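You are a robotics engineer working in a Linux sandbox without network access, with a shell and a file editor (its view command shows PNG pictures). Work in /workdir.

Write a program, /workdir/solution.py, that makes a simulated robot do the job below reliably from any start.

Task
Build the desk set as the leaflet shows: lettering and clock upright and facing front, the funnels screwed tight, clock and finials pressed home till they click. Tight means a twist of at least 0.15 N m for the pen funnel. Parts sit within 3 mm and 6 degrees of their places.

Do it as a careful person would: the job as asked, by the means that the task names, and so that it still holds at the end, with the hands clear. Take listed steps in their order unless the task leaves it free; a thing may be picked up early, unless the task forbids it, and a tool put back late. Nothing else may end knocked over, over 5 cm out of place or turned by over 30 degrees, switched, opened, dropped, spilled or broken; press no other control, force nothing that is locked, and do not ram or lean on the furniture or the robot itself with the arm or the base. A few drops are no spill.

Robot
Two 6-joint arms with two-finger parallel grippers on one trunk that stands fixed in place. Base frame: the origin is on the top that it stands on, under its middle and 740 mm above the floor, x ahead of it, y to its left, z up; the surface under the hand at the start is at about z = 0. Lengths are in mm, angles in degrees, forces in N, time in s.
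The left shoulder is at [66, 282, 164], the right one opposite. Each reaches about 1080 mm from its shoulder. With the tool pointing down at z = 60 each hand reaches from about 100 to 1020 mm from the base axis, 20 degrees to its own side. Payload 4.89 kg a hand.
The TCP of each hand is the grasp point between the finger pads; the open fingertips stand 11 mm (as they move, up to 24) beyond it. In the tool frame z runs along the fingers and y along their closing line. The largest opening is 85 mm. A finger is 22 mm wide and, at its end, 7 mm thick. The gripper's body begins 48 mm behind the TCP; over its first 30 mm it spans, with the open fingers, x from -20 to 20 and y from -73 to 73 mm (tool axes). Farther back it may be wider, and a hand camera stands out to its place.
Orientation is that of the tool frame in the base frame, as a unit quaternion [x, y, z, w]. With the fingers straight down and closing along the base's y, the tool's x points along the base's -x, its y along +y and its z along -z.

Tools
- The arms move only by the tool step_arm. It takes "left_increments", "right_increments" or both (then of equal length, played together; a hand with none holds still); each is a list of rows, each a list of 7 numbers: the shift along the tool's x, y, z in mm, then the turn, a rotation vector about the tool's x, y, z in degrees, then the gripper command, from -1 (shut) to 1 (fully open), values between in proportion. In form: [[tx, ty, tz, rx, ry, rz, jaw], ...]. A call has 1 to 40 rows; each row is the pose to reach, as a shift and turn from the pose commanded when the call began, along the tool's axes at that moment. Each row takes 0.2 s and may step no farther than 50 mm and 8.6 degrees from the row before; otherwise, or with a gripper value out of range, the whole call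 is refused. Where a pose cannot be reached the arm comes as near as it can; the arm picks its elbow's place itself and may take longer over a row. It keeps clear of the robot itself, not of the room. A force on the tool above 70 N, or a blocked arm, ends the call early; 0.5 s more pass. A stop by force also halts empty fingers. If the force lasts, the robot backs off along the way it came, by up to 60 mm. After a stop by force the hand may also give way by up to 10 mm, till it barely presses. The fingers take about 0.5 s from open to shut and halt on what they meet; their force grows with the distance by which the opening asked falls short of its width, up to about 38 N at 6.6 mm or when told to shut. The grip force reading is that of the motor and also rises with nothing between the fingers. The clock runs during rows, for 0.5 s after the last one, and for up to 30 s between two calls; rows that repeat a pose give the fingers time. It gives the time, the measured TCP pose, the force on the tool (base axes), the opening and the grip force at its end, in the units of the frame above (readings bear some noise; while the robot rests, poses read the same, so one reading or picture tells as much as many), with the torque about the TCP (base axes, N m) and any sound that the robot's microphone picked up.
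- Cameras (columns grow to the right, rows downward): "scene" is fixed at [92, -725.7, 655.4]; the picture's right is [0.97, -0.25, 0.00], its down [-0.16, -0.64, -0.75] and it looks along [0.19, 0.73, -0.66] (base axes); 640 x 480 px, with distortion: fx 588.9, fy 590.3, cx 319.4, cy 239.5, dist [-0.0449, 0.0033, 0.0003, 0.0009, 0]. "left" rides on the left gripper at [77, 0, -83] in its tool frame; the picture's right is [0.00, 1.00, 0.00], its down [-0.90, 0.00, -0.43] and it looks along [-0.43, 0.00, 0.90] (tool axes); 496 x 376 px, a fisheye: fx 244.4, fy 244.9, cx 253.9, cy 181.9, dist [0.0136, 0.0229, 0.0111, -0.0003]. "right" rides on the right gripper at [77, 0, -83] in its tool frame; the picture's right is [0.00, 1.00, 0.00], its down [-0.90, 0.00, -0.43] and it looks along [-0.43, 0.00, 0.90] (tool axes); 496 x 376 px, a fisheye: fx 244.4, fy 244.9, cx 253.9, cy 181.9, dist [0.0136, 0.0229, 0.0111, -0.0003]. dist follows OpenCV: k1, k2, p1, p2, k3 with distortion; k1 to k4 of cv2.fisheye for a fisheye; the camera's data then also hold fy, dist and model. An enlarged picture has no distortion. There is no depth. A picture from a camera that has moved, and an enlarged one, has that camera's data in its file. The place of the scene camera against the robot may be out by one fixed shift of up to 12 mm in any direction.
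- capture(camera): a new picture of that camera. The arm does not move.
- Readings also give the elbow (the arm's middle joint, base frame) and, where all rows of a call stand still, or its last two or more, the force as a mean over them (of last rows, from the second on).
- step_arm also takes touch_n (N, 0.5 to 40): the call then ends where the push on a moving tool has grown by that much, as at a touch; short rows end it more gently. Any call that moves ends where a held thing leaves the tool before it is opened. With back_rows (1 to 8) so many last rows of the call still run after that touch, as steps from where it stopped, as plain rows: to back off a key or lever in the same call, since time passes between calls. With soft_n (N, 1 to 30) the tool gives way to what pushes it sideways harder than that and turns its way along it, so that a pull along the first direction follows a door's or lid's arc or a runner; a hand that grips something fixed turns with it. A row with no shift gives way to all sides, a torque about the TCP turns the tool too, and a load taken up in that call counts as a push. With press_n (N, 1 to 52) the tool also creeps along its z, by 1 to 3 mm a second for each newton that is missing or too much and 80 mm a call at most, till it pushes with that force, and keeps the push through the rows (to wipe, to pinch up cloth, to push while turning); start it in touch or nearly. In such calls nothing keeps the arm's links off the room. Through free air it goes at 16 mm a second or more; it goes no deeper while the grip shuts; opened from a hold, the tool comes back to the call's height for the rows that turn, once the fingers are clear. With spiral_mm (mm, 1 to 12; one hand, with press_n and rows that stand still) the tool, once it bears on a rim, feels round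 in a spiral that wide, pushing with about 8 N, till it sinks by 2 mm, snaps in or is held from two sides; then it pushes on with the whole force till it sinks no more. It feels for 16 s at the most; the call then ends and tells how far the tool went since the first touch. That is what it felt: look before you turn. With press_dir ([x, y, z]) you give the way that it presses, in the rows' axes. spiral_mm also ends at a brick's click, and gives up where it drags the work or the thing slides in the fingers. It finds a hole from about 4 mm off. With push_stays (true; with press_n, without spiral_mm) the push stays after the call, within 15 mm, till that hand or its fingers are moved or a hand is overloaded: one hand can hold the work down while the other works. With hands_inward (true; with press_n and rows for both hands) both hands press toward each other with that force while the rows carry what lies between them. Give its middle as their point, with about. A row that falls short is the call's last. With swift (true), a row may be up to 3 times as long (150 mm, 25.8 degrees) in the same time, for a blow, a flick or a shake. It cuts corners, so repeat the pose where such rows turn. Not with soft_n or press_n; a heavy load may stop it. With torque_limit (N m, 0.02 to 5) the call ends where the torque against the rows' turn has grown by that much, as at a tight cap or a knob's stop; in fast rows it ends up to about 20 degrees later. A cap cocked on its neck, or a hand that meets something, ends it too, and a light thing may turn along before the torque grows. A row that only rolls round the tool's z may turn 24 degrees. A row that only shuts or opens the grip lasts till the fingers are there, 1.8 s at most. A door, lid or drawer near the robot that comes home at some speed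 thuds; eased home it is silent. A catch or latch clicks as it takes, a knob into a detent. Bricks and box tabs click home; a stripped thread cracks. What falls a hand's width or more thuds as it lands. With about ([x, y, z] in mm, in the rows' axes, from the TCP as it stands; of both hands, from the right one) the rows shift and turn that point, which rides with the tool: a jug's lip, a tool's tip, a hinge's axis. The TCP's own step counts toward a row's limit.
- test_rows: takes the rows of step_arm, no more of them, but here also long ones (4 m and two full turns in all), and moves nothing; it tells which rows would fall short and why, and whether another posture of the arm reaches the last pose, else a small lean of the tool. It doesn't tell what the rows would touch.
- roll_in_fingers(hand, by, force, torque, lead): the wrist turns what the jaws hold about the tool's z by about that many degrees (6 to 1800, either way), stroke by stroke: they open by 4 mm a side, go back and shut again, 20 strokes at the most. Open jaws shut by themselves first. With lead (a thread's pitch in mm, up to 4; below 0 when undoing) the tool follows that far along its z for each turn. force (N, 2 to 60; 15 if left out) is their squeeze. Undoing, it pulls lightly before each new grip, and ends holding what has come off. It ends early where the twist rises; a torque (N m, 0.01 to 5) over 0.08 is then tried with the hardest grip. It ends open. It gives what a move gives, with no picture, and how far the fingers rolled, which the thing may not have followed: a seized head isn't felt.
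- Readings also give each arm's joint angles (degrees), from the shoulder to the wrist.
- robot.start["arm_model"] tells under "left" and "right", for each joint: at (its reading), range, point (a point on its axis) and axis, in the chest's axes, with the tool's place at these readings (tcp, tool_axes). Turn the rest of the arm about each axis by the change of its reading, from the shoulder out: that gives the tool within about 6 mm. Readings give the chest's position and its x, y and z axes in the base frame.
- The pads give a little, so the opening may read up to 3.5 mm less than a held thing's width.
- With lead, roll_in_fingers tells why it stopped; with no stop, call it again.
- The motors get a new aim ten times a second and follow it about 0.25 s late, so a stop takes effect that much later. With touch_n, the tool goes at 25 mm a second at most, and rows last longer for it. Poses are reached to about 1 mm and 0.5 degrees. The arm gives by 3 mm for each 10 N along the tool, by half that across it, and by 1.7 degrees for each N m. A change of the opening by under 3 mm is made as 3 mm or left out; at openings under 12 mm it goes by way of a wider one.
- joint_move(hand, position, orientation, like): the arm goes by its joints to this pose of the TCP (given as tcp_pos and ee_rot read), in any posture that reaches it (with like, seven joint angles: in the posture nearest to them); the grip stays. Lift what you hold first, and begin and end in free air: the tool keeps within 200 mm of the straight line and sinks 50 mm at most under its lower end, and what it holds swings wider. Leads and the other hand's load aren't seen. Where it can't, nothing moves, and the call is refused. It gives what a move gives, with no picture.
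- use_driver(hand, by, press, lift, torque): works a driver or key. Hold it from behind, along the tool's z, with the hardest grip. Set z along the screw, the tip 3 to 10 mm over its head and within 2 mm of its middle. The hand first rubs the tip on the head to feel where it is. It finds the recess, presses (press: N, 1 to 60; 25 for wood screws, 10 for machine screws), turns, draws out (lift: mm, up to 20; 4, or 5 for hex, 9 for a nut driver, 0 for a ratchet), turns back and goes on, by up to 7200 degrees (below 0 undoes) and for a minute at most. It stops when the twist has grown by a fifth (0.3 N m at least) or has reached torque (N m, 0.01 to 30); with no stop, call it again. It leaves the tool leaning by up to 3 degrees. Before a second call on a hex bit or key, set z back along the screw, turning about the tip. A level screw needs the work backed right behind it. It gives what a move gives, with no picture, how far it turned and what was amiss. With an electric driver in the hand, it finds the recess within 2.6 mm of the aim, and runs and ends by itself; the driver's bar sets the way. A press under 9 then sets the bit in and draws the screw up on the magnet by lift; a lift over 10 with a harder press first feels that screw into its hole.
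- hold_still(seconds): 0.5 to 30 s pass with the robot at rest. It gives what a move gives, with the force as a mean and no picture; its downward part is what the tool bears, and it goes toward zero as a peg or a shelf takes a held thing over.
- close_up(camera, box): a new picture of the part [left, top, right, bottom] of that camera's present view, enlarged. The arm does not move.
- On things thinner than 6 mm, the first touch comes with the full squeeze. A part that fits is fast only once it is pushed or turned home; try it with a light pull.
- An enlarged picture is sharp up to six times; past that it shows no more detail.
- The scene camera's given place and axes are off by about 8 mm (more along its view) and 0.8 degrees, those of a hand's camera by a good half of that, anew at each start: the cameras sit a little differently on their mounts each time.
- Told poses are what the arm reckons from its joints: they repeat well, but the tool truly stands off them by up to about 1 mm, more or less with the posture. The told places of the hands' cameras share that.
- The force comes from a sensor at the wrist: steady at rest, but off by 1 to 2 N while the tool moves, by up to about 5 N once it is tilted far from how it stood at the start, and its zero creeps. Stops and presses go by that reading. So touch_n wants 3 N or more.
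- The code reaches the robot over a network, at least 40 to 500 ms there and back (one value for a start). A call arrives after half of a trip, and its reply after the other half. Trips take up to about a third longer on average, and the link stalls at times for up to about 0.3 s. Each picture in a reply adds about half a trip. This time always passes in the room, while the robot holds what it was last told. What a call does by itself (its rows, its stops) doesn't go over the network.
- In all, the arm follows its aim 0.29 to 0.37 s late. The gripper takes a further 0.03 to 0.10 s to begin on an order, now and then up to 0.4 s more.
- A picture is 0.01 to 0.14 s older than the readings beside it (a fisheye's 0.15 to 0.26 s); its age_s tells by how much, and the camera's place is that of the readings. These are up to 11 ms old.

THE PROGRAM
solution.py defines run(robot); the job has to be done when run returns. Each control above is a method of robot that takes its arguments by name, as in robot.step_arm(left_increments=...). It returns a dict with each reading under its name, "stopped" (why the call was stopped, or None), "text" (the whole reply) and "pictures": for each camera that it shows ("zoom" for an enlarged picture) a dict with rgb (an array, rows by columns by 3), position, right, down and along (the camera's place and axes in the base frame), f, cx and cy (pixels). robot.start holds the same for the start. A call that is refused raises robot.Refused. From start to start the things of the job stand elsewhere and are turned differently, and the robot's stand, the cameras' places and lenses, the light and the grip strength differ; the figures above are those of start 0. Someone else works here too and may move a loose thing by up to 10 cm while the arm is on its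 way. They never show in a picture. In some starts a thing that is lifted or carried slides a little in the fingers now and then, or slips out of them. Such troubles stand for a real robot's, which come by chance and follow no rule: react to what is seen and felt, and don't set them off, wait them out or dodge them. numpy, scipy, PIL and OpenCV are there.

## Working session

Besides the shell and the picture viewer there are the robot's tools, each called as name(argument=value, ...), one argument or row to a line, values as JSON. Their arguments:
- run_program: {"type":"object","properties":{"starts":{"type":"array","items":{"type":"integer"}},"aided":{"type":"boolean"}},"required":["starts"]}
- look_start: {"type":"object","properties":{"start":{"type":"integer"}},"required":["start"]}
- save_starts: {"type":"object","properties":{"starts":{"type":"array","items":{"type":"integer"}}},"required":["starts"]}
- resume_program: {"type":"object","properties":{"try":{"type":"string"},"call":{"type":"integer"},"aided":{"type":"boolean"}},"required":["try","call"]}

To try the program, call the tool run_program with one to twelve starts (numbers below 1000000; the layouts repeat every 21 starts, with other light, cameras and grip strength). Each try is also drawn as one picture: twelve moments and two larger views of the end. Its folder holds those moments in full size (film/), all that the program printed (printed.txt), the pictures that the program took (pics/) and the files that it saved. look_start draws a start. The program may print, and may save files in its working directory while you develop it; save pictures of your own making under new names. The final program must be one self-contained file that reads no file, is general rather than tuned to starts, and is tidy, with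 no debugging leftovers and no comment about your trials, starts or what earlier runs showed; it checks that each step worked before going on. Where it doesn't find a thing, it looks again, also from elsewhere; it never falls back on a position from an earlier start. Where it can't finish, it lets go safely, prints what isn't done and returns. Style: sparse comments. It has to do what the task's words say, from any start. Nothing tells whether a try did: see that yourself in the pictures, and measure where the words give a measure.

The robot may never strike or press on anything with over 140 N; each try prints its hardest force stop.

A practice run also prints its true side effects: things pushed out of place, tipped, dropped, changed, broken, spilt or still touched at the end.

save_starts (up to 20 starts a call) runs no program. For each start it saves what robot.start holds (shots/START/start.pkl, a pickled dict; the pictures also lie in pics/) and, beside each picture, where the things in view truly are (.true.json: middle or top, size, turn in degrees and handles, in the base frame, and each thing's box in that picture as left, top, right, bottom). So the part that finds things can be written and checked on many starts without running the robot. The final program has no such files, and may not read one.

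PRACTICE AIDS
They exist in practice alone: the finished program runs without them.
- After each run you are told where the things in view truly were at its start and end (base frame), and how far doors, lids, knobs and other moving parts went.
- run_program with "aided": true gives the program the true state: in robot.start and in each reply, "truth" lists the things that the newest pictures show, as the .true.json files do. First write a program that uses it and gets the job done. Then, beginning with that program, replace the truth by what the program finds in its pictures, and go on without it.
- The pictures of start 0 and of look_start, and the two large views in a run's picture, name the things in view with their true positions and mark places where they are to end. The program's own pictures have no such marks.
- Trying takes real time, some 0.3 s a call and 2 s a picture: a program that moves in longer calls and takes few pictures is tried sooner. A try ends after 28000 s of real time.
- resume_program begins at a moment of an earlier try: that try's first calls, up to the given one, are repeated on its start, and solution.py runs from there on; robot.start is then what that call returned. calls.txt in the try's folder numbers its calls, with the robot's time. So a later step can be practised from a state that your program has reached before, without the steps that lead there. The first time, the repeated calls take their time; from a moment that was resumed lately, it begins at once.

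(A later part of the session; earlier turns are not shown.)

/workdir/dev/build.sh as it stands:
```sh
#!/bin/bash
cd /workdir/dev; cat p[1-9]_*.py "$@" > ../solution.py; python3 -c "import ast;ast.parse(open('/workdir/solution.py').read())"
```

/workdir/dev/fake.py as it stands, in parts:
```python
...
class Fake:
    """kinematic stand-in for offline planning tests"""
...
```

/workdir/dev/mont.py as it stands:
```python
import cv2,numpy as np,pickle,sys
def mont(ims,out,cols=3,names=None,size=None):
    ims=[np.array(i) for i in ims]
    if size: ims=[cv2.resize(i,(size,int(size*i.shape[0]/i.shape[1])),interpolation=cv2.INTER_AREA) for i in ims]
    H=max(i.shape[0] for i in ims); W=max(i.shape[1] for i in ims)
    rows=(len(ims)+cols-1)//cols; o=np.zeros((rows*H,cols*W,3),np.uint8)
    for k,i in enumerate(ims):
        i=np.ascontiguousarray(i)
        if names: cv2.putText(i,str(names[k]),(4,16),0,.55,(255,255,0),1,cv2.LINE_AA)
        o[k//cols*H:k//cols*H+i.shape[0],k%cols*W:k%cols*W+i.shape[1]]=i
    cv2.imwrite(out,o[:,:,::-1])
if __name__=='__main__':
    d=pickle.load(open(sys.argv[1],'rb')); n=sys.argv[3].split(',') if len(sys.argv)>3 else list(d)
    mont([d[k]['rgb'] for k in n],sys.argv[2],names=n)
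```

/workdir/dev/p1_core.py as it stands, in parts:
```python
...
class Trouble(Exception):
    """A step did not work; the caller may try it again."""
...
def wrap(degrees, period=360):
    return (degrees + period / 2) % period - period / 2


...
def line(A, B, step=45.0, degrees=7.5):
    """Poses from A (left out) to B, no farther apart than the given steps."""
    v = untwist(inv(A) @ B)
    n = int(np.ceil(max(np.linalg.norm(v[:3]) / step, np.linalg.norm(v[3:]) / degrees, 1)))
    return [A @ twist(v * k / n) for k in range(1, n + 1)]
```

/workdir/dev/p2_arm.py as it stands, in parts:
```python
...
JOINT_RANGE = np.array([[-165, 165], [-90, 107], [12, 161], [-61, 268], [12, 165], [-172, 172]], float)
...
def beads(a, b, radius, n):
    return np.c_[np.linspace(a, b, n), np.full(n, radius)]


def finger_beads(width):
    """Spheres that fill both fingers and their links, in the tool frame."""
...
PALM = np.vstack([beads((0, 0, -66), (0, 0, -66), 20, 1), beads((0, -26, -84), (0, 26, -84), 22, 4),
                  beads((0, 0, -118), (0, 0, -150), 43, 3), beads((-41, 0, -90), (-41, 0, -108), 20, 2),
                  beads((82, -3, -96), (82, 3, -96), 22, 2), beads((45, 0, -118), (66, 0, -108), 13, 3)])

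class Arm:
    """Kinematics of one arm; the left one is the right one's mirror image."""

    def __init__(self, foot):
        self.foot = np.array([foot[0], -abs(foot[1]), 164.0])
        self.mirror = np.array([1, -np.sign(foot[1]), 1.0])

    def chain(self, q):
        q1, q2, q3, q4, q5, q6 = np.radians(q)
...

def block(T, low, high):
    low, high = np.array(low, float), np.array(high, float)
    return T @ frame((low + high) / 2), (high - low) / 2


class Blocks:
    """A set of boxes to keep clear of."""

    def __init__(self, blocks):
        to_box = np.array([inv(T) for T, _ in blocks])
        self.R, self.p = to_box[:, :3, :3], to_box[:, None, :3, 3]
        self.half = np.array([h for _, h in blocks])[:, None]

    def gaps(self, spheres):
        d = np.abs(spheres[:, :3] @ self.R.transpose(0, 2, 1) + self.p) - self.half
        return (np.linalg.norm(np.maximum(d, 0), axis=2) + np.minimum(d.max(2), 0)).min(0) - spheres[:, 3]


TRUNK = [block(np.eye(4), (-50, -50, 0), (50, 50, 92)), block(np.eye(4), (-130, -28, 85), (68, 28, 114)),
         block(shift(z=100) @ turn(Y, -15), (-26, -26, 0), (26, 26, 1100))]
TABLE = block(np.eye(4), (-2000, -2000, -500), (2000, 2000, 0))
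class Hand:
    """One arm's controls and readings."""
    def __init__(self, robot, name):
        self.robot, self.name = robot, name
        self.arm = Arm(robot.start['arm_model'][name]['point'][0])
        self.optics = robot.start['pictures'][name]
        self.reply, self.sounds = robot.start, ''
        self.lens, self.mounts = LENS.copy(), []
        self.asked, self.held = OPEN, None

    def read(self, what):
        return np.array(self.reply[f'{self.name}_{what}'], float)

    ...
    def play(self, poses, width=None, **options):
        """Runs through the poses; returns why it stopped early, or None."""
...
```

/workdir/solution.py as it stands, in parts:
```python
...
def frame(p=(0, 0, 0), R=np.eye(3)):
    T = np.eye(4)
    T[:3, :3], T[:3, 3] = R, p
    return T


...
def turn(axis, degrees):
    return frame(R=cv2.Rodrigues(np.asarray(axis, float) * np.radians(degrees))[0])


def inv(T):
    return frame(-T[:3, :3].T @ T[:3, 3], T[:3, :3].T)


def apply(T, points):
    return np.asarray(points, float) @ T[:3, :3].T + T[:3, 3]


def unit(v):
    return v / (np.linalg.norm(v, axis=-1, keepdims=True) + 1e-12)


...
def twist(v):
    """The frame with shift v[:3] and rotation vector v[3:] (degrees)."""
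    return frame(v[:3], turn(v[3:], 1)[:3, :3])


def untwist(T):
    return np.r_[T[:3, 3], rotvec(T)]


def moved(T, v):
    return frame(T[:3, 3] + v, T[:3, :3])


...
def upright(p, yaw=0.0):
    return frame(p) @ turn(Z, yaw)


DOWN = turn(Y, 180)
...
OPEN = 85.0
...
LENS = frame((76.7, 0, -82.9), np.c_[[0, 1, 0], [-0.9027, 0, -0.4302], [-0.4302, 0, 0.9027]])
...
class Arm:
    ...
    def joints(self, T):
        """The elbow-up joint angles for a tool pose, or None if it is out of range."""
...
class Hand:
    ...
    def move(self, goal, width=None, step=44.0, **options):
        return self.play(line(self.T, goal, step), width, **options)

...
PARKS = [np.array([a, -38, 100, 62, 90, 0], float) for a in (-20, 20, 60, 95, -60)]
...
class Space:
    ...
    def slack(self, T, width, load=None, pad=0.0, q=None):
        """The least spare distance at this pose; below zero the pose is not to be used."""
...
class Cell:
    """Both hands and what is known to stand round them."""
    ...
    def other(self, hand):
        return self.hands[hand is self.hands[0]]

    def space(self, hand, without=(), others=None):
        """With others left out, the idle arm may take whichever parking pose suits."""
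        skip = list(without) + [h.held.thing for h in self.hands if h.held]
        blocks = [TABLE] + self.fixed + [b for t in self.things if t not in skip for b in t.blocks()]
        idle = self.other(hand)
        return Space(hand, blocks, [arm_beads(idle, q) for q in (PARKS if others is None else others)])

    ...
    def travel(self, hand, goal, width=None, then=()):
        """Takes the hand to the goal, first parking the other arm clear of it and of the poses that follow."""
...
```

```bash
cd /workdir && cat > /tmp/t.py <<'E'
import sys,time; sys.path[:0]=['/workdir','/workdir/dev']
import solution as S; from solution import *; from fake import Fake
np.set_printoptions(precision=1,suppress=True)
for n,B in ((17,upright((275,-120,24),-90)),(16,upright((147,172,24),-155))):
    r=Fake(n,S); c=Cell(r); L,R=c.hands; t=time.time()
    for h in c.hands: h.move(moved(h.T,Z*max(0,340-h.T[2,3])))
    for h,s in ((L,1),(R,-1)):
        for i,(p,yaw,tilt) in enumerate([((440,s*260,340),0,0),((330,s*40,340),0,0),((190,s*150,340),0,10)]):
            c.travel(h,upright(p,yaw)@turn(Y,tilt)@DOWN)
    for h in c.hands:
        sp=c.space(h); k=0
        q1=h.arm.joints(upright(B[:3,3]+[40,0,200])@DOWN)[0]*h.arm.mirror[1]
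        for yaw,tilt,z,off in [(-130,0,200,0),(-45,0,200,60),(45,0,200,-60),(130,0,200,0),(0,20,200,0),(0,-15,200,0)]:
            Rm=turn(Z,q1+yaw)@turn(Y,tilt)@DOWN
            d=Rm[:3,:3]@unit(np.array([-.15,off/250,1])); cam=B[:3,3]-d*(z+83-24)/-d[2]
            T=frame(cam-Rm[:3,:3]@LENS[:3,3],Rm[:3,:3])
            if sp.slack(T,OPEN)<0: continue
            try: c.travel(h,T)
            except Trouble as e:
                print(n,h.name,yaw,tilt,T[:3,3],h.arm.joints(T),sp.slack(T,OPEN),[round(c.space(h,others=[q]).slack(T,OPEN)) for q in PARKS],h.q,c.other(h).q)
    print(n,r.calls,r.rows,time.time()-t)
E
python3 /tmp/t.py
```

```text
17 left 0 20 [ 334.6 -195.6  178.9] [54.2 37.9 60.7 78.7 89.2  2.3] 4.562650969324631 [5, 5, 5, 5, 5] [-20. -38. 100.  62.  90.  -0.] [-60. -38. 100.  62.  90.  -0.]
17 37 371 24.529595851898193
16 left 0 -15 [132.7 181.7 222.8] [ 43.1 -51.9 141.2 104.1  92.3   8.7] 49.008024580970776 [49, 49, 49, 49, 49] [-20. -38. 100.  62.  90.  -0.] [-60. -38. 100.  62.  90.  -0.]
16 41 421 21.097614765167236
```

```bash
cd /workdir && python3 - <<'E'
s=open('dev/p2_arm.py').read()
a=s.index('class Arm:'); b=s.index('def block(')
new='''def link_beads():
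    """Spheres round the arm as weights on its foot, elbow, wrist and four axes, with their radii."""
    foot, elbow, wrist, up, n, a, z = np.eye(7)
    w = wrist + 134 * n
    upper = [beads(foot - 160 * up, foot - 160 * up, 77, 1), beads(foot - 110 * up, foot + 10 * up, 62, 4),
             beads(foot + 50 * n, foot + 155 * n, 63, 4), beads(foot + 138 * n, elbow + 138 * n, 53, 12)]
    fore = [beads(elbow + 150 * n, elbow + 10 * n, 62, 4), beads(elbow + 7 * n, wrist + 7 * n, 44, 12)]
    hand = [beads(wrist - 10 * n, w, 45, 5), beads(w - 25 * a, w + 100 * a, 45, 5),
            beads(w + 100 * a - 25 * z, w + 100 * a + 90 * z, 44, 5)]
    return np.vstack(upper + fore + hand)


LINKS = link_beads()
UPPER, FORE, WRIST = slice(0, 21), slice(21, 37), slice(37, 52)


def dot(a, b):
    return np.sum(a * b, axis=-1, keepdims=True)


def level_axes(q1):
    return (np.concatenate(v, -1) for v in ([np.cos(q1), np.sin(q1), 0 * q1], [-np.sin(q1), np.cos(q1), 0 * q1]))


class Arm:
    """Kinematics of one arm, for single poses or stacks; the left arm is the right one's mirror image."""

    def __init__(self, foot):
        self.foot = np.array([foot[0], -abs(foot[1]), 164.0])
        self.mirror = np.array([1, -np.sign(foot[1]), 1.0])

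    def chain(self, q):
        q1, q2, q3, q4, q5, q6 = np.split(np.radians(q), 6, axis=-1)
        u, n = level_axes(q1)
        elbow = self.foot + 425 * (np.sin(q2) * u + np.cos(q2) * Z)
        wrist = elbow + 392 * (np.sin(q2 + q3) * u + np.cos(q2 + q3) * Z)
        pitch = q2 + q3 - q4
        a = np.cos(pitch) * u - np.sin(pitch) * Z
        z = -np.sin(q5) * (np.cos(pitch) * Z + np.sin(pitch) * u) + np.cos(q5) * n
        x = -a * np.cos(q6) - np.cross(z, a) * np.sin(q6)
        return np.stack([self.foot + 0 * n, elbow, wrist, Z + 0 * n, n, a, z, x], -2) * self.mirror

    def pose(self, q):
        _, _, wrist, _, n, a, z, x = np.moveaxis(self.chain(q), -2, 0)
        T = np.zeros(x.shape[:-1] + (4, 4))
        T[..., :3, :], T[..., 3, 3] = np.stack([x, np.cross(z, x), z, wrist + 134 * n + 100 * a + 242 * z], -1), 1
        return T

    def joints(self, T):
        """The elbow-up joint angles for tool poses; NaN where they are out of range."""
        x, z = T[..., :3, 0] * self.mirror, T[..., :3, 2] * self.mirror
        w = T[..., :3, 3] * self.mirror - 242 * z - self.foot
        reach = np.maximum(np.hypot(w[..., :1], w[..., 1:2]), 135)
        q1 = np.arctan2(w[..., 1:2], w[..., :1]) - np.arcsin(134 / reach)
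        u, n = level_axes(q1)
        a = unit(np.cross(z, n))
        r, h = dot(w - 100 * a, u), dot(w - 100 * a, Z)
        bend = np.clip((r * r + h * h - 425 ** 2 - 392 ** 2) / (2 * 425 * 392), -1, 1)
        q3 = np.arccos(bend)
        q2 = np.arctan2(r, h) - np.arctan2(392 * np.sin(q3), 425 + 392 * bend)
        q = np.degrees(np.concatenate([q1, q2, q3, q2 + q3 - np.arctan2(-dot(a, Z), dot(a, u)),
                                       np.arccos(np.clip(dot(z, n), -1, 1)),
                                       np.arctan2(-dot(x, np.cross(z, a)), -dot(x, a))], -1))
        q[..., 0], q[..., 3] = wrap(q[..., 0]), wrap(q[..., 3] - 103) + 103
        fine = np.all((q >= JOINT_RANGE[:, 0]) & (q <= JOINT_RANGE[:, 1]), axis=-1, keepdims=True) & (reach > 150)
        return np.where(fine, q, np.nan)

    def links(self, q):
        return with_radii(LINKS[:, :7] @ self.chain(q)[..., :7, :], LINKS[:, 7])


def with_radii(centres, radii):
    return np.concatenate([centres, np.broadcast_to(radii[:, None], centres.shape[:-1] + (1,))], -1)


def carried(T, spheres):
    return with_radii(spheres[:, :3] @ np.swapaxes(T[..., :3, :3], -1, -2) + T[..., None, :3, 3], spheres[:, 3])


def gap_between(a, b):
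    """The least distance between two sets of spheres, or between each pair of two stacks of sets."""
    p, q = a[..., :3], np.swapaxes(b[..., :3], -1, -2)
    d = np.sqrt(np.abs(dot(p, p) + np.sum(q * q, axis=-2, keepdims=True) - 2 * p @ q))
    return (d - a[..., 3:] - b[..., None, :, 3]).min((-1, -2))


'''
s=s[:a]+new+s[b:]
a=s.index('class Blocks:'); b=s.index('TRUNK =')
s=s[:a]+'''def block_gap(blocks, spheres, far=60.0):
    """The least distance, up to far, from the boxes to a set of spheres or to each set of a stack."""
    flat = spheres.reshape(-1, 4)
    centres, least = np.ascontiguousarray(flat[:, :3].T), np.full(len(flat), far)
    low, high = (flat[:, :3] - flat[:, 3:]).min(0) - far, (flat[:, :3] + flat[:, 3:]).max(0) + far
    for T, half in blocks:
        extent = np.abs(T[:3, :3]) @ half
        if np.all((T[:3, 3] + extent > low) & (T[:3, 3] - extent < high)):
            d = np.abs(T[:3, :3].T @ (centres - T[:3, 3:])) - half[:, None]
            distance = np.sqrt((np.maximum(d, 0) ** 2).sum(0)) + np.minimum(d.max(0), 0)
            least = np.minimum(least, distance - flat[:, 3])
    return least.reshape(spheres.shape[:-1]).min(-1)


'''+s[b:]
open('dev/p2_arm.py','w').write(s)
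E
cat > dev/p5_space.py <<'E'


# ---------------------------------------------------------------- keeping clear

PARKS = [np.array([a, -38, 100, 62, 90, 0], float) for a in (-20, 20, 60, 95, -60)]
BODY_GAP, TRUNK_GAP, ARM_GAP = 25.0, 13.0, 28.0
LEVERS = np.array([9, 9, 7, 5, 4.5, 1.8])
TRAVEL_GAP = 15.0


def arm_beads(hand, q):
    gripper = np.vstack([PALM, finger_beads(OPEN)[::6]])
    return np.concatenate([hand.arm.links(q), carried(hand.arm.pose(q), gripper)], -2)


class Space:
    """Judges stacks of poses of one hand against the room, the trunk and both arms."""

    def __init__(self, hand, blocks, others):
        self.arm, self.blocks, self.others = hand.arm, blocks, others

    def gaps(self, q, T, width, load):
        links, palm, near = self.arm.links(q), carried(T, PALM), finger_beads(width)
        near = carried(T, near if load is None else np.vstack([near, load]))
        room = np.minimum(block_gap(self.blocks, near) - 0.4,
                          block_gap(self.blocks, np.concatenate([palm, links[:, 15:]], 1)) - 6)
        gripper = np.concatenate([palm, near[:, near[0, :, 3] > 5][:, ::2]], 1)
        moving = np.concatenate([gripper, links[:, 6:]], 1)
        own = [block_gap(TRUNK, moving) - TRUNK_GAP,
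               gap_between(np.concatenate([gripper, links[:, WRIST]], 1), links[:, UPPER]) - BODY_GAP,
               gap_between(gripper, links[:, FORE]) - BODY_GAP,
               np.max([gap_between(moving, other) for other in self.others], 0) - ARM_GAP]
        return room, np.min(own, 0)

    def slack(self, poses, width, load=None):
        """The spare distance at each pose; below zero a pose is not to be used."""
        T = np.reshape(poses, (-1, 4, 4))
        q = self.arm.joints(T)
        least = np.full(len(T), -99.0)
        reached = np.flatnonzero(~np.isnan(q[:, 0]))
        for k in range(0, len(reached), 200):
            some = reached[k:k + 200]
            least[some] = np.minimum(*self.gaps(q[some], T[some], width, load))
        return least.reshape(np.shape(poses)[:-2])

    def swing(self, qa, qb, step):
        return np.linspace(qa, qb, int(np.linalg.norm((qb - qa) * LEVERS) / step) + 2)

    def route(self, start, goal, width, load=None):
        """A clear way from start to goal as a list of poses, or None. It rises first if it leads far."""
        ends = np.array([start, goal])
        q_ends = self.arm.joints(ends)
        if np.isnan(q_ends).any():
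            return None
        room_ends, own_ends = self.gaps(q_ends, ends, width, load)

        def clear(q):
            if np.isnan(q).any():
                return False
            away = np.linalg.norm((q[:, None] - q_ends) * LEVERS, axis=2)
            room, own = self.gaps(q, self.arm.pose(q), width, load)
            wanted = np.minimum(np.minimum(room_ends, 3) - 1 + 0.06 * away, TRAVEL_GAP).min(1)
            return np.all(room >= wanted) and np.all(own >= np.minimum(own_ends - 2 + 0.03 * away, 0).min(1))

        def joined(qa, qb):
            return clear(self.swing(qa, qb, 25))

        def raised(T, height):
            q = self.arm.joints(np.array([T] + line(T, moved(T, Z * max(0, height - T[2, 3])), 20)))
            return list(q[::2]) + [q[-1]] if clear(q) else None

        span = np.linalg.norm((q_ends[0] - q_ends[1]) * LEVERS)
        stops = None
        for height in (0, 150, 210, 270, 340) if span < 330 else (210, 270, 150, 340, 0):
            out, back = raised(start, height), raised(goal, height)
            if out and back and joined(out[-1], back[-1]):
                stops = out + back[::-1]
                break
        if stops is None:
            out, back = (next(filter(None, (raised(T, h) for h in (270, 210, 150))), [q]) for T, q in zip(ends, q_ends))
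            middle = search(out[-1], back[-1], joined)
            if middle is None:
                return None
            stops = out + middle + back[::-1]
        fine = np.concatenate([self.arm.pose(self.swing(a, b, 8)) for a, b in zip(stops, stops[1:])])
        way = [start]
        for here, ahead in zip(fine, fine[1:]):
            if len(line(way[-1], ahead, 46)) > 1:
                way.append(here)
        return way[1:] + [goal]


def search(qa, qb, joined):
    """Stops between two postures, found by growing a tree from each; None if the trees don't meet."""
    draw = np.random.default_rng(0)
    trees = [[qa]], [[qb]]

    def nearest(tree, q):
        return min(tree, key=lambda branch: np.linalg.norm((branch[-1] - q) * LEVERS))

    for k in range(500):
        aim = qa + (qb - qa) * draw.random() + draw.normal(0, [25, 22, 25, 30, 18, 50]) + [0, -5, -12, -15, 0, 0]
        aim = np.clip(aim, JOINT_RANGE[:, 0] + 3, JOINT_RANGE[:, 1] - 3)
        branch = nearest(trees[k % 2], aim)
        q = branch[-1] + (aim - branch[-1]) * min(1, draw.uniform(60, 400) / np.linalg.norm((aim - branch[-1]) * LEVERS))
        if not joined(branch[-1], q):
            continue
        trees[k % 2].append(branch + [q])
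        other = nearest(trees[1 - k % 2], q)
        if joined(q, other[-1]):
            path = (branch + [q] + other[::-1])[::1 - 2 * (k % 2)]
            stops = [path.pop(0)]
            while path:
                skip = next(i for i in range(len(path) - 1, -1, -1) if i == 0 or joined(stops[-1], path[i]))
                stops, path = stops + [path[skip]], path[skip + 1:]
            return stops
    return None


class Cell:
    """Both hands and what is known to stand round them."""

    def __init__(self, robot):
        self.robot = robot
        self.hands = [Hand(robot, 'left'), Hand(robot, 'right')]
        self.things = []
        self.fixed = [block(np.eye(4), (-300, -900, 0), (430, 900, 160)), block(np.eye(4), (430, -900, 0), (900, 900, 270))]

    def other(self, hand):
        return self.hands[hand is self.hands[0]]

    def space(self, hand, without=(), others=None):
        """With others left out, the idle arm may take whichever parking pose suits."""
        skip = list(without) + [h.held.thing for h in self.hands if h.held]
        blocks = [TABLE] + self.fixed + [b for t in self.things if t not in skip for b in t.blocks()]
        idle = self.other(hand)
        return Space(hand, blocks, [arm_beads(idle, q) for q in (PARKS[::2] + PARKS[3:4] if others is None else others)])

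    def drive(self, hand, goal, width=None):
        """Takes the hand to the goal while the other one stays; False if no way is found."""
        load = hand.held.beads() if hand.held else None
        span = hand.held.width if hand.held else hand.asked if width is None else width
        way = self.space(hand, others=[self.other(hand).q]).route(hand.T, goal, span, load)
        if way is None:
            return False
        why = hand.play(way, width)
        if why:
            raise Trouble(f'the {hand.name} hand was stopped on its way: {why}')
        return True

    def travel(self, hand, goal, width=None, then=()):
        """Takes the hand to the goal, first parking the other arm clear of it and of the poses that follow."""
        idle = self.other(hand)
        postures = hand.arm.joints(np.array([goal, *then]))
        if np.isnan(postures).any():
            raise Trouble('a pose is out of reach')
        mine = arm_beads(hand, postures).reshape(-1, 4)

        def room(q):
            return min(gap_between(mine, arm_beads(idle, q)), 70)

        if idle.T[2, 3] > 400 and room(idle.q) >= min(50, max(map(room, PARKS)) - 3) and self.drive(hand, goal, width):
            return
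        for again in (False, True):
            for q in sorted(PARKS, key=room, reverse=True)[:3]:
                if room(q) > ARM_GAP - 3 and self.drive(idle, idle.arm.pose(q)) and self.drive(hand, goal, width):
                    return
            if not again:
                any(self.drive(hand, hand.arm.pose(q)) for q in PARKS[:2])
        raise Trouble(f'no clear way for the {hand.name} hand')
E
dev/build.sh; python3 /tmp/t.py
```

```text
17 29 295 0.4731276035308838
16 27 272 0.4748525619506836
```

```bash
cd /workdir && cat > dev/p3_view.py <<'E'


# ---------------------------------------------------------------- pictures

PLAIN, GOLD, WOOD, RED, GREEN, DARK, PALE, SLATE = range(8)


def ramp(value, low, high):
    return np.clip((value - low) / (high - low), 0, 1)


def table_colour(views):
    """The colour of the bare table, which fills most of these views."""
    pixels = np.vstack([v.rgb[::6, ::6].reshape(-1, 3) for v in views]).astype(float) + 1
    light = pixels.sum(1)
    pixels = pixels[light > np.percentile(light, 45)]
    return np.median(pixels / pixels[:, 1:2], axis=0) * np.median(pixels[:, 1])


class View:
    """An enlarged, undistorted picture with the pose of the tool that took it."""

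    def __init__(self, picture, hand):
        self.rgb, self.f = picture['rgb'], picture['f']
        self.centre = np.array([picture['cx'], picture['cy']])
        axes = Rotation.from_matrix(np.c_[picture['right'], picture['down'], picture['along']]).as_matrix()
        told = frame(picture['position'], axes)
        hand.mounts.append(untwist(inv(hand.T @ LENS) @ told))
        self.tool = told @ inv(LENS @ twist(np.mean(hand.mounts[:18], axis=0)))
        self.hand, self.width = hand, hand.width
        self.masks = {}

    @property
    def camera(self):
        return self.tool @ self.hand.lens

    def project(self, points, camera=None):
        c = apply(inv(self.camera if camera is None else camera), points)
        return self.centre + self.f * c[..., :2] / np.maximum(c[..., 2:], 1.0)

    def rays(self, uv):
        d = (np.asarray(uv, float) - self.centre) / self.f
        return unit(np.concatenate([d, np.ones(d.shape[:-1] + (1,))], -1) @ self.camera[:3, :3].T)

    def on_level(self, uv, z):
        d, o = self.rays(uv), self.camera[:3, 3]
        return o + d * (z - o[2]) / np.minimum(d[..., 2:], -1e-3)

    def scale(self, point):
        """Pixels to the millimetre at this point."""
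        return self.f / max(apply(inv(self.camera), point)[2], 20)

    def shows(self, point, margin=0):
        uv = self.project(point)
        return np.all((uv > margin) & (uv < np.array(self.rgb.shape[1::-1]) - margin))

    @property
    def balanced(self):
        if 'rgb' not in self.masks:
            self.masks['rgb'] = cv2.GaussianBlur(self.rgb / self.hand.white, (0, 0), 0.8).astype(np.float16)
        return self.masks['rgb'].astype(np.float32)

    def mask(self, colour):
        """How much each pixel looks like this colour, from 0 to 255."""
        if colour not in self.masks:
            r, g, b = np.moveaxis(self.balanced + 0.05, 2, 0)
            warm, yellow, light = np.log(r / g), np.log(g / b), np.maximum(r, g) - 0.05
            gold = np.maximum(ramp(yellow - 0.9 * np.abs(warm - 0.05), 0.1, 0.3), ramp(light, 1.2, 1.4) * ramp(yellow, 0.08, 0.16))
            soft = {GOLD: gold,
                    WOOD: ramp(warm, 0.12, 0.26) * ramp(yellow, 0.03, 0.13) * (1 - gold),
                    RED: ramp(warm - yellow, 0.3, 0.65),
                    GREEN: ramp(-warm, 0.08, 0.24) * ramp(yellow, -0.02, 0.06),
                    DARK: ramp(-np.log(light + 0.02), 0.95, 1.35) * ramp(np.abs(warm), 0.3, 0.15),
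                    PALE: ramp(np.minimum(g, b), 0.55, 0.95) * ramp(yellow, 0.3, 0.15),
                    SLATE: ramp(-yellow, 0.025, 0.065) * ramp(light, 0.95, 0.75) * ramp(np.abs(warm), 0.16, 0.08)}
            self.masks.update({k: np.uint8(255 * m) for k, m in soft.items()})
        return self.masks[colour]

    @property
    def fingers(self):
        if 'fingers' not in self.masks:
            self.masks['fingers'] = cover = np.zeros(self.rgb.shape[:2], np.uint8)
            spheres = carried(self.tool, finger_beads(self.width))
            for uv, bead in zip(self.project(spheres[:, :3]), spheres):
                cv2.circle(cover, np.int32(uv).tolist(), int((bead[3] + 1.2) * self.scale(bead[:3])), 1, -1)
        return self.masks['fingers']


def snap(hand, points=None, box=None):
    """Takes a close-up that holds all the points, or the given box of the hand camera's picture."""
    optics = hand.optics
    rows, columns = optics['rgb'].shape[:2]
    if box is None:
        c = apply(inv(hand.T @ hand.lens), points)
        angle = np.arctan2(np.hypot(c[:, 0], c[:, 1]), c[:, 2])
        angle = angle * (1 + sum(k * angle ** (2 * i + 2) for i, k in enumerate(optics['dist'])))
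        uv = [optics['cx'], optics['cy']] + optics['f'] * angle[:, None] * unit(c[:, :2])
        half = min(max(np.ptp(uv, axis=0).max() / 2, 36), rows / 2 - 1)
        middle = np.clip((uv.min(0) + uv.max(0)) / 2, half, [columns - 1 - half, rows - 1 - half])
        box = np.r_[middle - half, middle + half]
    picture = hand.robot.close_up(camera=hand.name, box=[int(v) for v in box])['pictures']['zoom']
    return View(picture, hand)
E
python3 - <<'E'
s=open('/workdir/dev/p2_arm.py').read()
s=s.replace("self.lens, self.mounts = LENS.copy(), []","self.lens, self.mounts, self.white = LENS.copy(), [], np.full(3, 150.0)")
open('/workdir/dev/p2_arm.py','w').write(s)
E
cat > dev/xlib.py <<'E'


import pickle
np.set_printoptions(precision=2,suppress=True,linewidth=200)
SAVED={}
def around(p,r): return np.array(p)+r*np.vstack([np.eye(3),-np.eye(3)])
def pack(v,**extra): return dict(rgb=v.rgb,f=v.f,centre=v.centre,tool=v.tool,width=v.width,name=v.hand.name,lens=v.hand.lens,white=v.hand.white,**extra)
def keep(h,name,pts=None,box=None,**extra):
    v=snap(h,pts,box); SAVED[name]=pack(v,**extra); return v
E
cat > dev/load.py <<'E'
import sys,pickle,types,glob,time,json; sys.path[:0]=['/workdir','/workdir/dev']
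import numpy as np
import solution as S
from solution import *
from mont import mont
np.set_printoptions(precision=2,suppress=True,linewidth=200)
def unpack(d,hands):
    v=View.__new__(View); v.__dict__.update({k:d[k] for k in('rgb','f','centre','tool','width')}); v.masks={}; v.extra=d
    if d['name'] not in hands: hands[d['name']]=types.SimpleNamespace(name=d['name'],lens=d['lens'].copy(),white=d.get('white'))
    v.hand=hands[d['name']]; return v
def load(path):
    D=pickle.load(open(path,'rb')); hands={}
    V={k:unpack(d,hands) for k,d in D.items() if isinstance(d,dict) and 'tool' in d}
    for h in hands.values():
        if h.white is None: h.white=table_colour([v for k,v in V.items() if k[0]=='s' and v.hand is h])
    return V,hands
PAL=np.array([[200,200,200],[255,200,0],[150,80,30],[255,0,0],[0,160,0],[0,0,0],[255,255,255],[80,80,255]],np.uint8)
def labels(v):
    m=np.array([np.full(v.rgb.shape[:2],127)]+[v.mask(c) for c in range(1,8)]); return PAL[m.argmax(0)]
E
dev/build.sh xlib.py x6.py
```

```text
(no output)
```

run_program(
  starts=[17,16],
  aided=true,
)

```text
start 17: the program ran to its end; ended at 109 s after 62 calls; force stops 0; side effects: none; picture: runs/014_start17/film.png
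truly, at the start (base frame, mm): marble base middle [275.0, -120.0, 20.0], turned -90.0 degrees; brass rosette middle [149.0, -41.0, 5.0], turned -52.0 degrees; desk pen middle [402.0, 136.0, 81.0], turned -105.0 degrees; slotted pillar middle [258.0, 176.0, 51.0], turned -105.0 degrees; brass rosette middle [405.0, -99.0, 5.0], turned 163.0 degrees; desk pen middle [390.0, 83.0, 81.0], turned -105.0 degrees; slotted pillar middle [244.0, 122.0, 51.0], turned 165.0 degrees; engraved sign middle [323.0, 130.0, 41.0], turned -105.0 degrees; clock case middle [413.0, -207.0, 11.0], turned -178.0 degrees; pen funnel middle [438.0, -307.0, 42.0], turned -86.0 degrees; ball finial middle [286.0, -315.0, 20.0], turned 40.0 degrees; pen funnel middle [442.0, -363.0, 42.0], turned -86.0 degrees; ball finial middle [292.0, -388.0, 19.0], turned -99.0 degrees; clock insert middle [123.0, 38.0, 9.0], turned 114.0 degrees; pen barrel middle [399.0, -569.0, 49.0], turned -90.0 degrees; pen barrel middle [359.0, -569.0, 49.0], turned -90.0 degrees
truly, at the end (base frame, mm): marble base middle [275.0, -120.0, 20.0], turned -90.0 degrees; brass rosette middle [149.0, -41.0, 5.0], turned -52.0 degrees; desk pen middle [402.0, 136.0, 81.0], turned -105.0 degrees; slotted pillar middle [258.0, 176.0, 51.0], turned -105.0 degrees; brass rosette middle [405.0, -99.0, 5.0], turned 163.0 degrees; desk pen middle [390.0, 83.0, 81.0], turned -105.0 degrees; slotted pillar middle [244.0, 122.0, 51.0], turned 165.0 degrees; engraved sign middle [323.0, 130.0, 41.0], turned -105.0 degrees; clock case middle [413.0, -207.0, 11.0], turned -178.0 degrees; pen funnel middle [438.0, -307.0, 42.0], turned -86.0 degrees; ball finial middle [286.0, -315.0, 20.0], turned 40.0 degrees; pen funnel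 middle [442.0, -363.0, 42.0], turned -86.0 degrees; ball finial middle [292.0, -388.0, 19.0], turned -99.0 degrees; clock insert middle [123.0, 38.0, 9.0], turned 114.0 degrees; trim board middle [370.0, -340.0, 11.0], turned -86.0 degrees; desk set rack middle [323.0, 130.0, 18.0], turned -105.0 degrees
skip right 0 20 -20.118258451541237

start 16: the program ran to its end; ended at 78 s after 61 calls; force stops 0; side effects: none; picture: runs/014_start16/film.png
truly, at the start (base frame, mm): marble base middle [147.0, 172.0, 20.0], turned -155.0 degrees; brass rosette middle [380.0, 136.0, 5.0], turned 100.0 degrees; desk pen middle [367.0, 485.0, 81.0], turned -52.0 degrees; slotted pillar middle [247.0, 394.0, 51.0], turned -52.0 degrees; brass rosette middle [190.0, -40.0, 5.0], turned 45.0 degrees; desk pen middle [402.0, 444.0, 81.0], turned -52.0 degrees; slotted pillar middle [282.0, 350.0, 51.0], turned -142.0 degrees; engraved sign middle [324.0, 418.0, 41.0], turned -52.0 degrees; clock case middle [179.0, -167.0, 11.0], turned 44.0 degrees; pen funnel middle [417.0, 3.0, 42.0], turned -94.0 degrees; ball finial middle [277.0, 13.0, 25.0], turned -94.0 degrees; pen funnel middle [424.0, -60.0, 23.0], turned 121.0 degrees; ball finial middle [287.0, -44.0, 19.0], turned 147.0 degrees; clock insert middle [531.0, 470.0, 9.0], turned 164.0 degrees; trim board middle [345.0, -20.0, 11.0], turned -94.0 degrees; desk set leaflet middle [615.0, 61.0, 133.0], turned -91.0 degrees
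truly, at the end (base frame, mm): marble base middle [147.0, 172.0, 20.0], turned -155.0 degrees; brass rosette middle [380.0, 136.0, 5.0], turned 100.0 degrees; desk pen middle [367.0, 485.0, 81.0], turned -52.0 degrees; slotted pillar middle [247.0, 394.0, 51.0], turned -52.0 degrees; brass rosette middle [190.0, -40.0, 5.0], turned 45.0 degrees; desk pen middle [402.0, 444.0, 81.0], turned -52.0 degrees; slotted pillar middle [282.0, 350.0, 51.0], turned -142.0 degrees; engraved sign middle [324.0, 418.0, 41.0], turned -52.0 degrees; clock case middle [179.0, -167.0, 11.0], turned 44.0 degrees; pen funnel middle [417.0, 3.0, 42.0], turned -94.0 degrees; ball finial middle [277.0, 13.0, 25.0], turned -94.0 degrees; pen funnel middle [424.0, -60.0, 23.0], turned 121.0 degrees; ball finial middle [287.0, -44.0, 19.0], turned 147.0 degrees; clock insert middle [531.0, 470.0, 9.0], turned 164.0 degrees; trim board middle [345.0, -20.0, 11.0], turned -94.0 degrees; desk set rack middle [324.0, 418.0, 18.0], turned -52.0 degrees
```

```bash
cd /workdir && cat > /tmp/t.py <<'E'
from load import *
ims=[]
for r,ks in (('014_start17',['sr00','sr01','sl11','sr21']),('012_start13',['sr00','sr02','sl11','sl12']),('013_start7',['sr01','sr02','sl11','cl1'])):
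    V,H=load(f'runs/{r}/x.pkl'); print([h.white for h in H.values()])
    ims+=[np.uint8(np.clip(V[k].balanced*160,0,255)) for k in ks[:3]]+[labels(V[k]) for k in ks[:3]]
mont(ims,'pics/a.png',cols=6,size=330)
E
PYTHONPATH=dev python3 /tmp/t.py
```

```text
Traceback (most recent call last):
  File "/tmp/t.py", line 1, in <module>
    from load import *
  File "/workdir/dev/load.py", line 3, in <module>
    import solution as S
  File "/workdir/solution.py", line 4, in <module>
    import cv2
ModuleNotFoundError: No module named 'cv2'
```

View /workdir/pics/a.png

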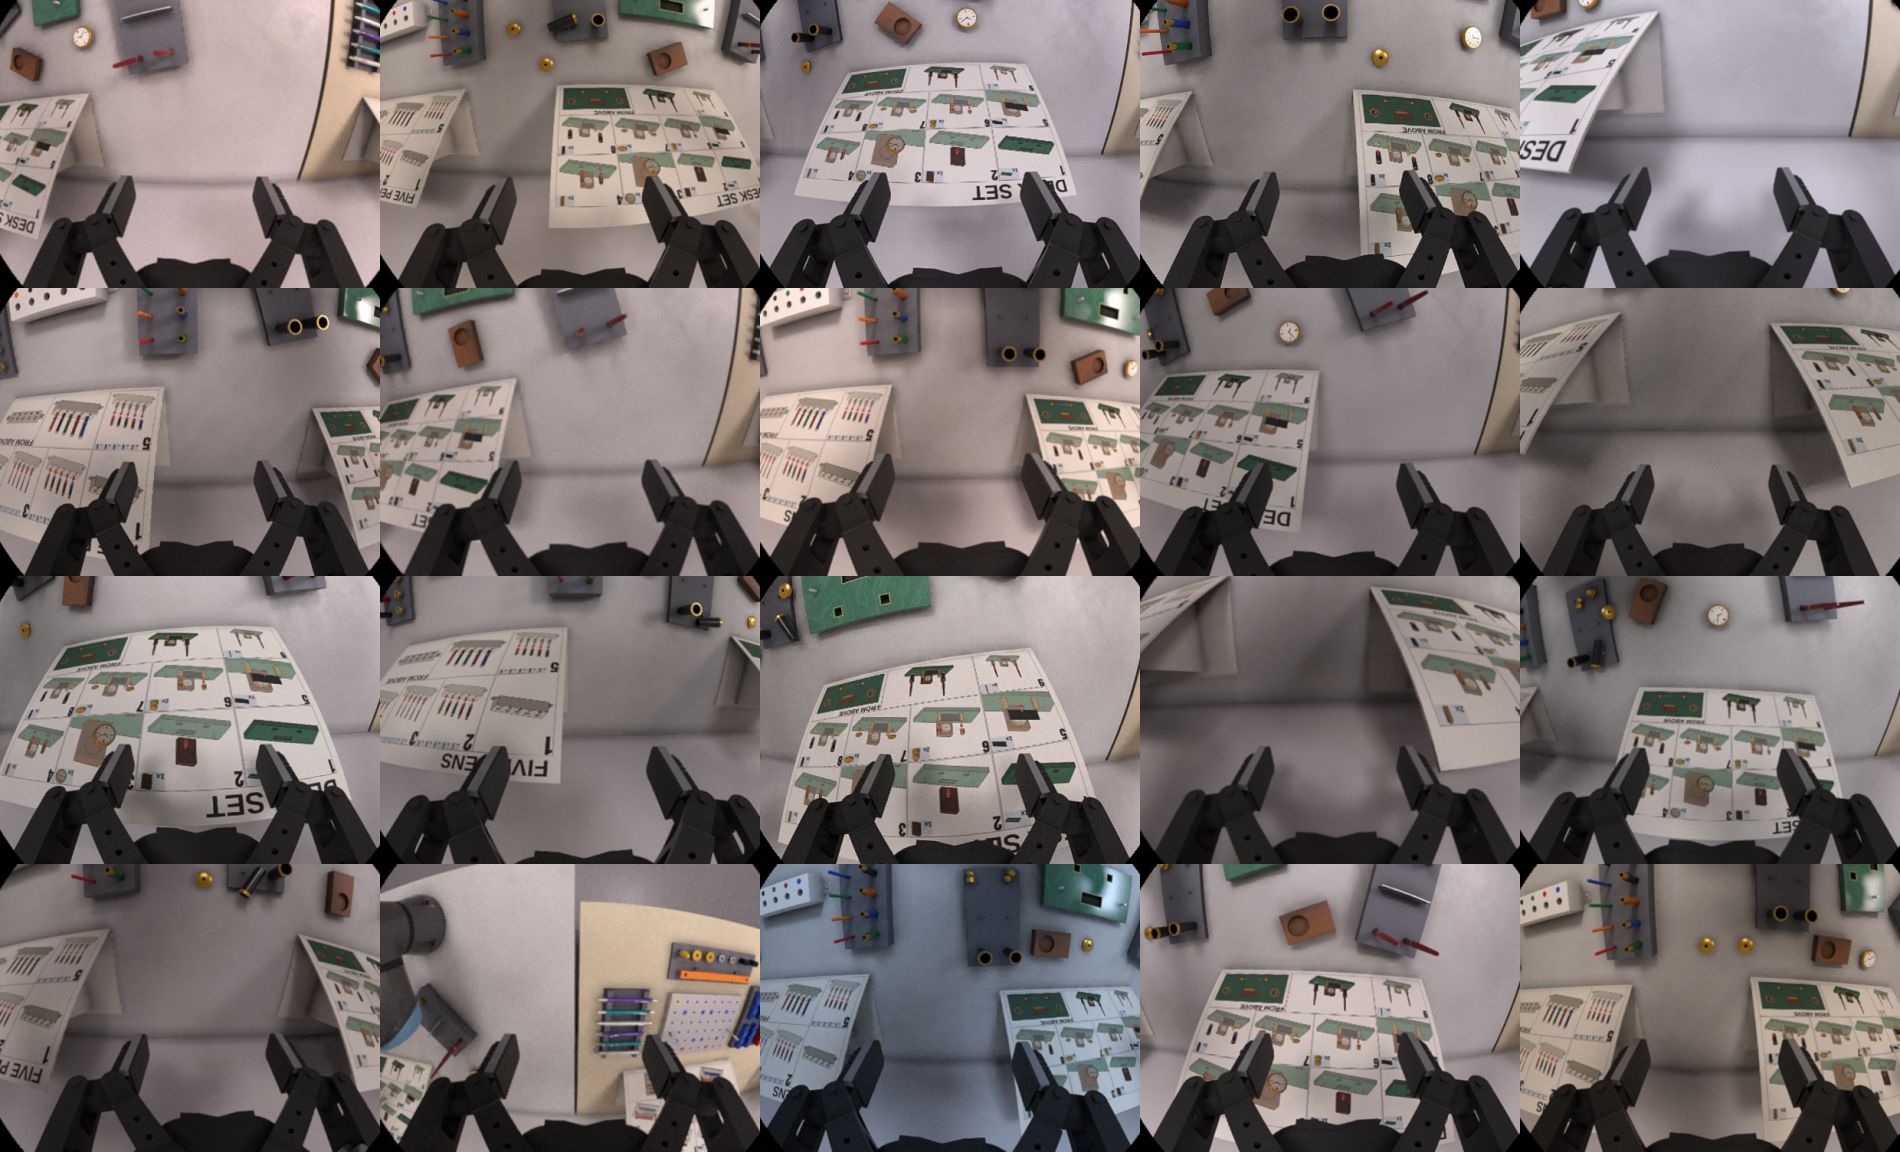

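```bash
cd /workdir && printf '#!/bin/bash\ncd /workdir; PYTHONPATH=/workdir/dev:$PYTHONPATH exec python3 "$@"\n' > py && chmod +x py && rm pics/a.png && ./py /tmp/t.py
```

```text
[array([150., 150., 150.]), array([150., 150., 150.])]
[array([150.45, 138.  , 137.01]), array([137.14, 128.  , 128.  ])]
[array([171.04, 156.  , 151.12]), array([155.85, 140.  , 135.  ])]
```

View /workdir/pics/a.png

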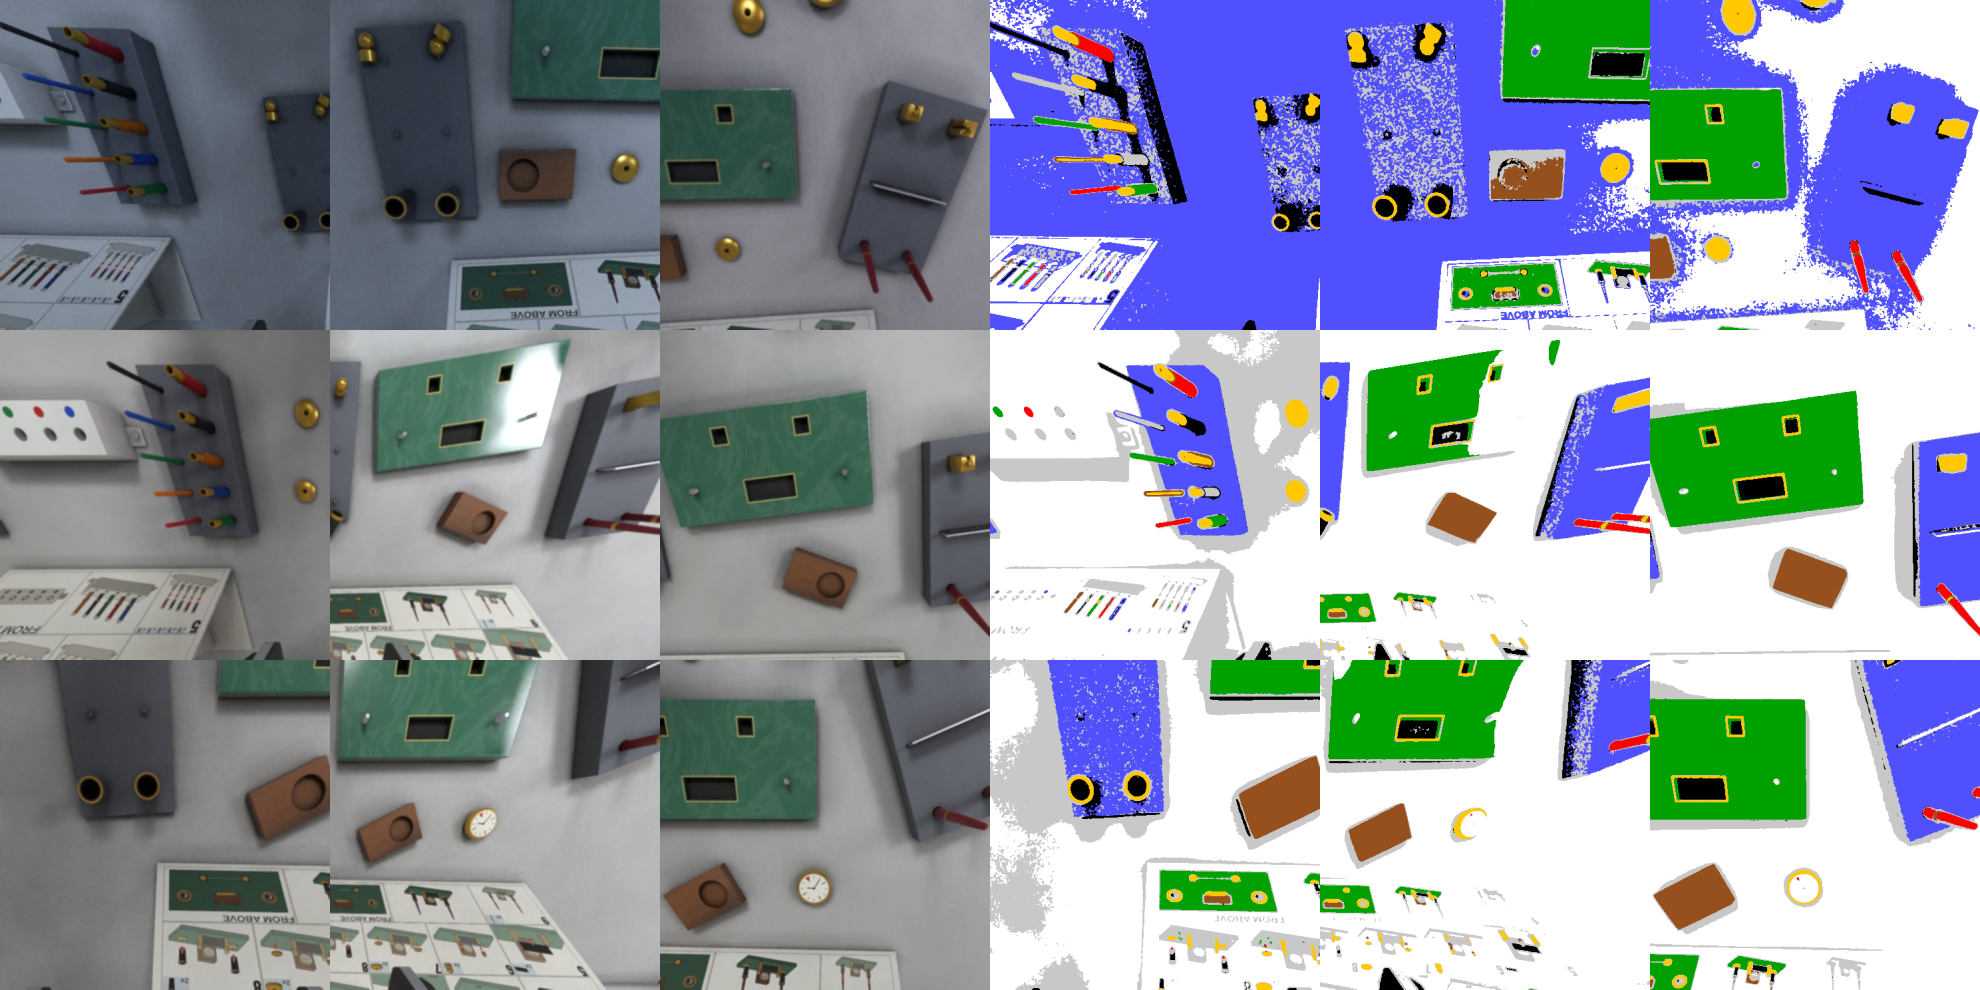

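```bash
cd /workdir && sed -i 's/if h.white is None:/if h.white is None or np.all(h.white==150):/' dev/load.py && cat >> dev/load.py <<'E'
RUNS={3:'012_start3',13:'012_start13',8:'013_start8',5:'013_start5',12:'013_start12',7:'013_start7',17:'014_start17',16:'014_start16'}
def truth(s):
    th={}
    for c in ['scene','left','right']:
        for t in json.load(open(f'/workdir/shots/{s%21}/pics/000_{c}.true.json'))['things']: th[(t['name'],tuple(t['centre']))]=t
    return list(th.values())
E
cat > /tmp/t.py <<'E'
from load import *
ims=[]
xs=np.arange(700,-100,-2.);ys=np.arange(700,-700,-2.)
P=np.stack(list(np.meshgrid(xs,ys,indexing='ij'))+[np.zeros((len(xs),len(ys)))],-1)
for s,r in RUNS.items():
    V,H=load(f'runs/{r}/x.pkl'); best=np.full(P.shape[:2],1e9); o=np.zeros(P.shape,np.uint8)
    for k,v in V.items():
        if k[0]!='s': continue
        uv=v.project(P).astype(np.float32); ok=((uv>2)&(uv<493)).all(-1)
        d=np.linalg.norm(P[...,:2]-v.camera[:2,3],axis=-1); ok&=d<best
        o[ok]=np.clip(cv2.remap(v.balanced,uv[...,0],uv[...,1],1)*170,0,255)[ok]; best[ok]=d[ok]
    for x in(500,): cv2.line(o,(0,(700-x)//2),(700,(700-x)//2),(255,0,255))
    for y in(-400,0,400): cv2.line(o,((700-y)//2,0),((700-y)//2,400),(255,0,255))
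    ims.append(o)
mont(ims,'pics/a.png',cols=3,names=list(RUNS),size=660)
E
./py /tmp/t.py
```

```text
(no output)
```

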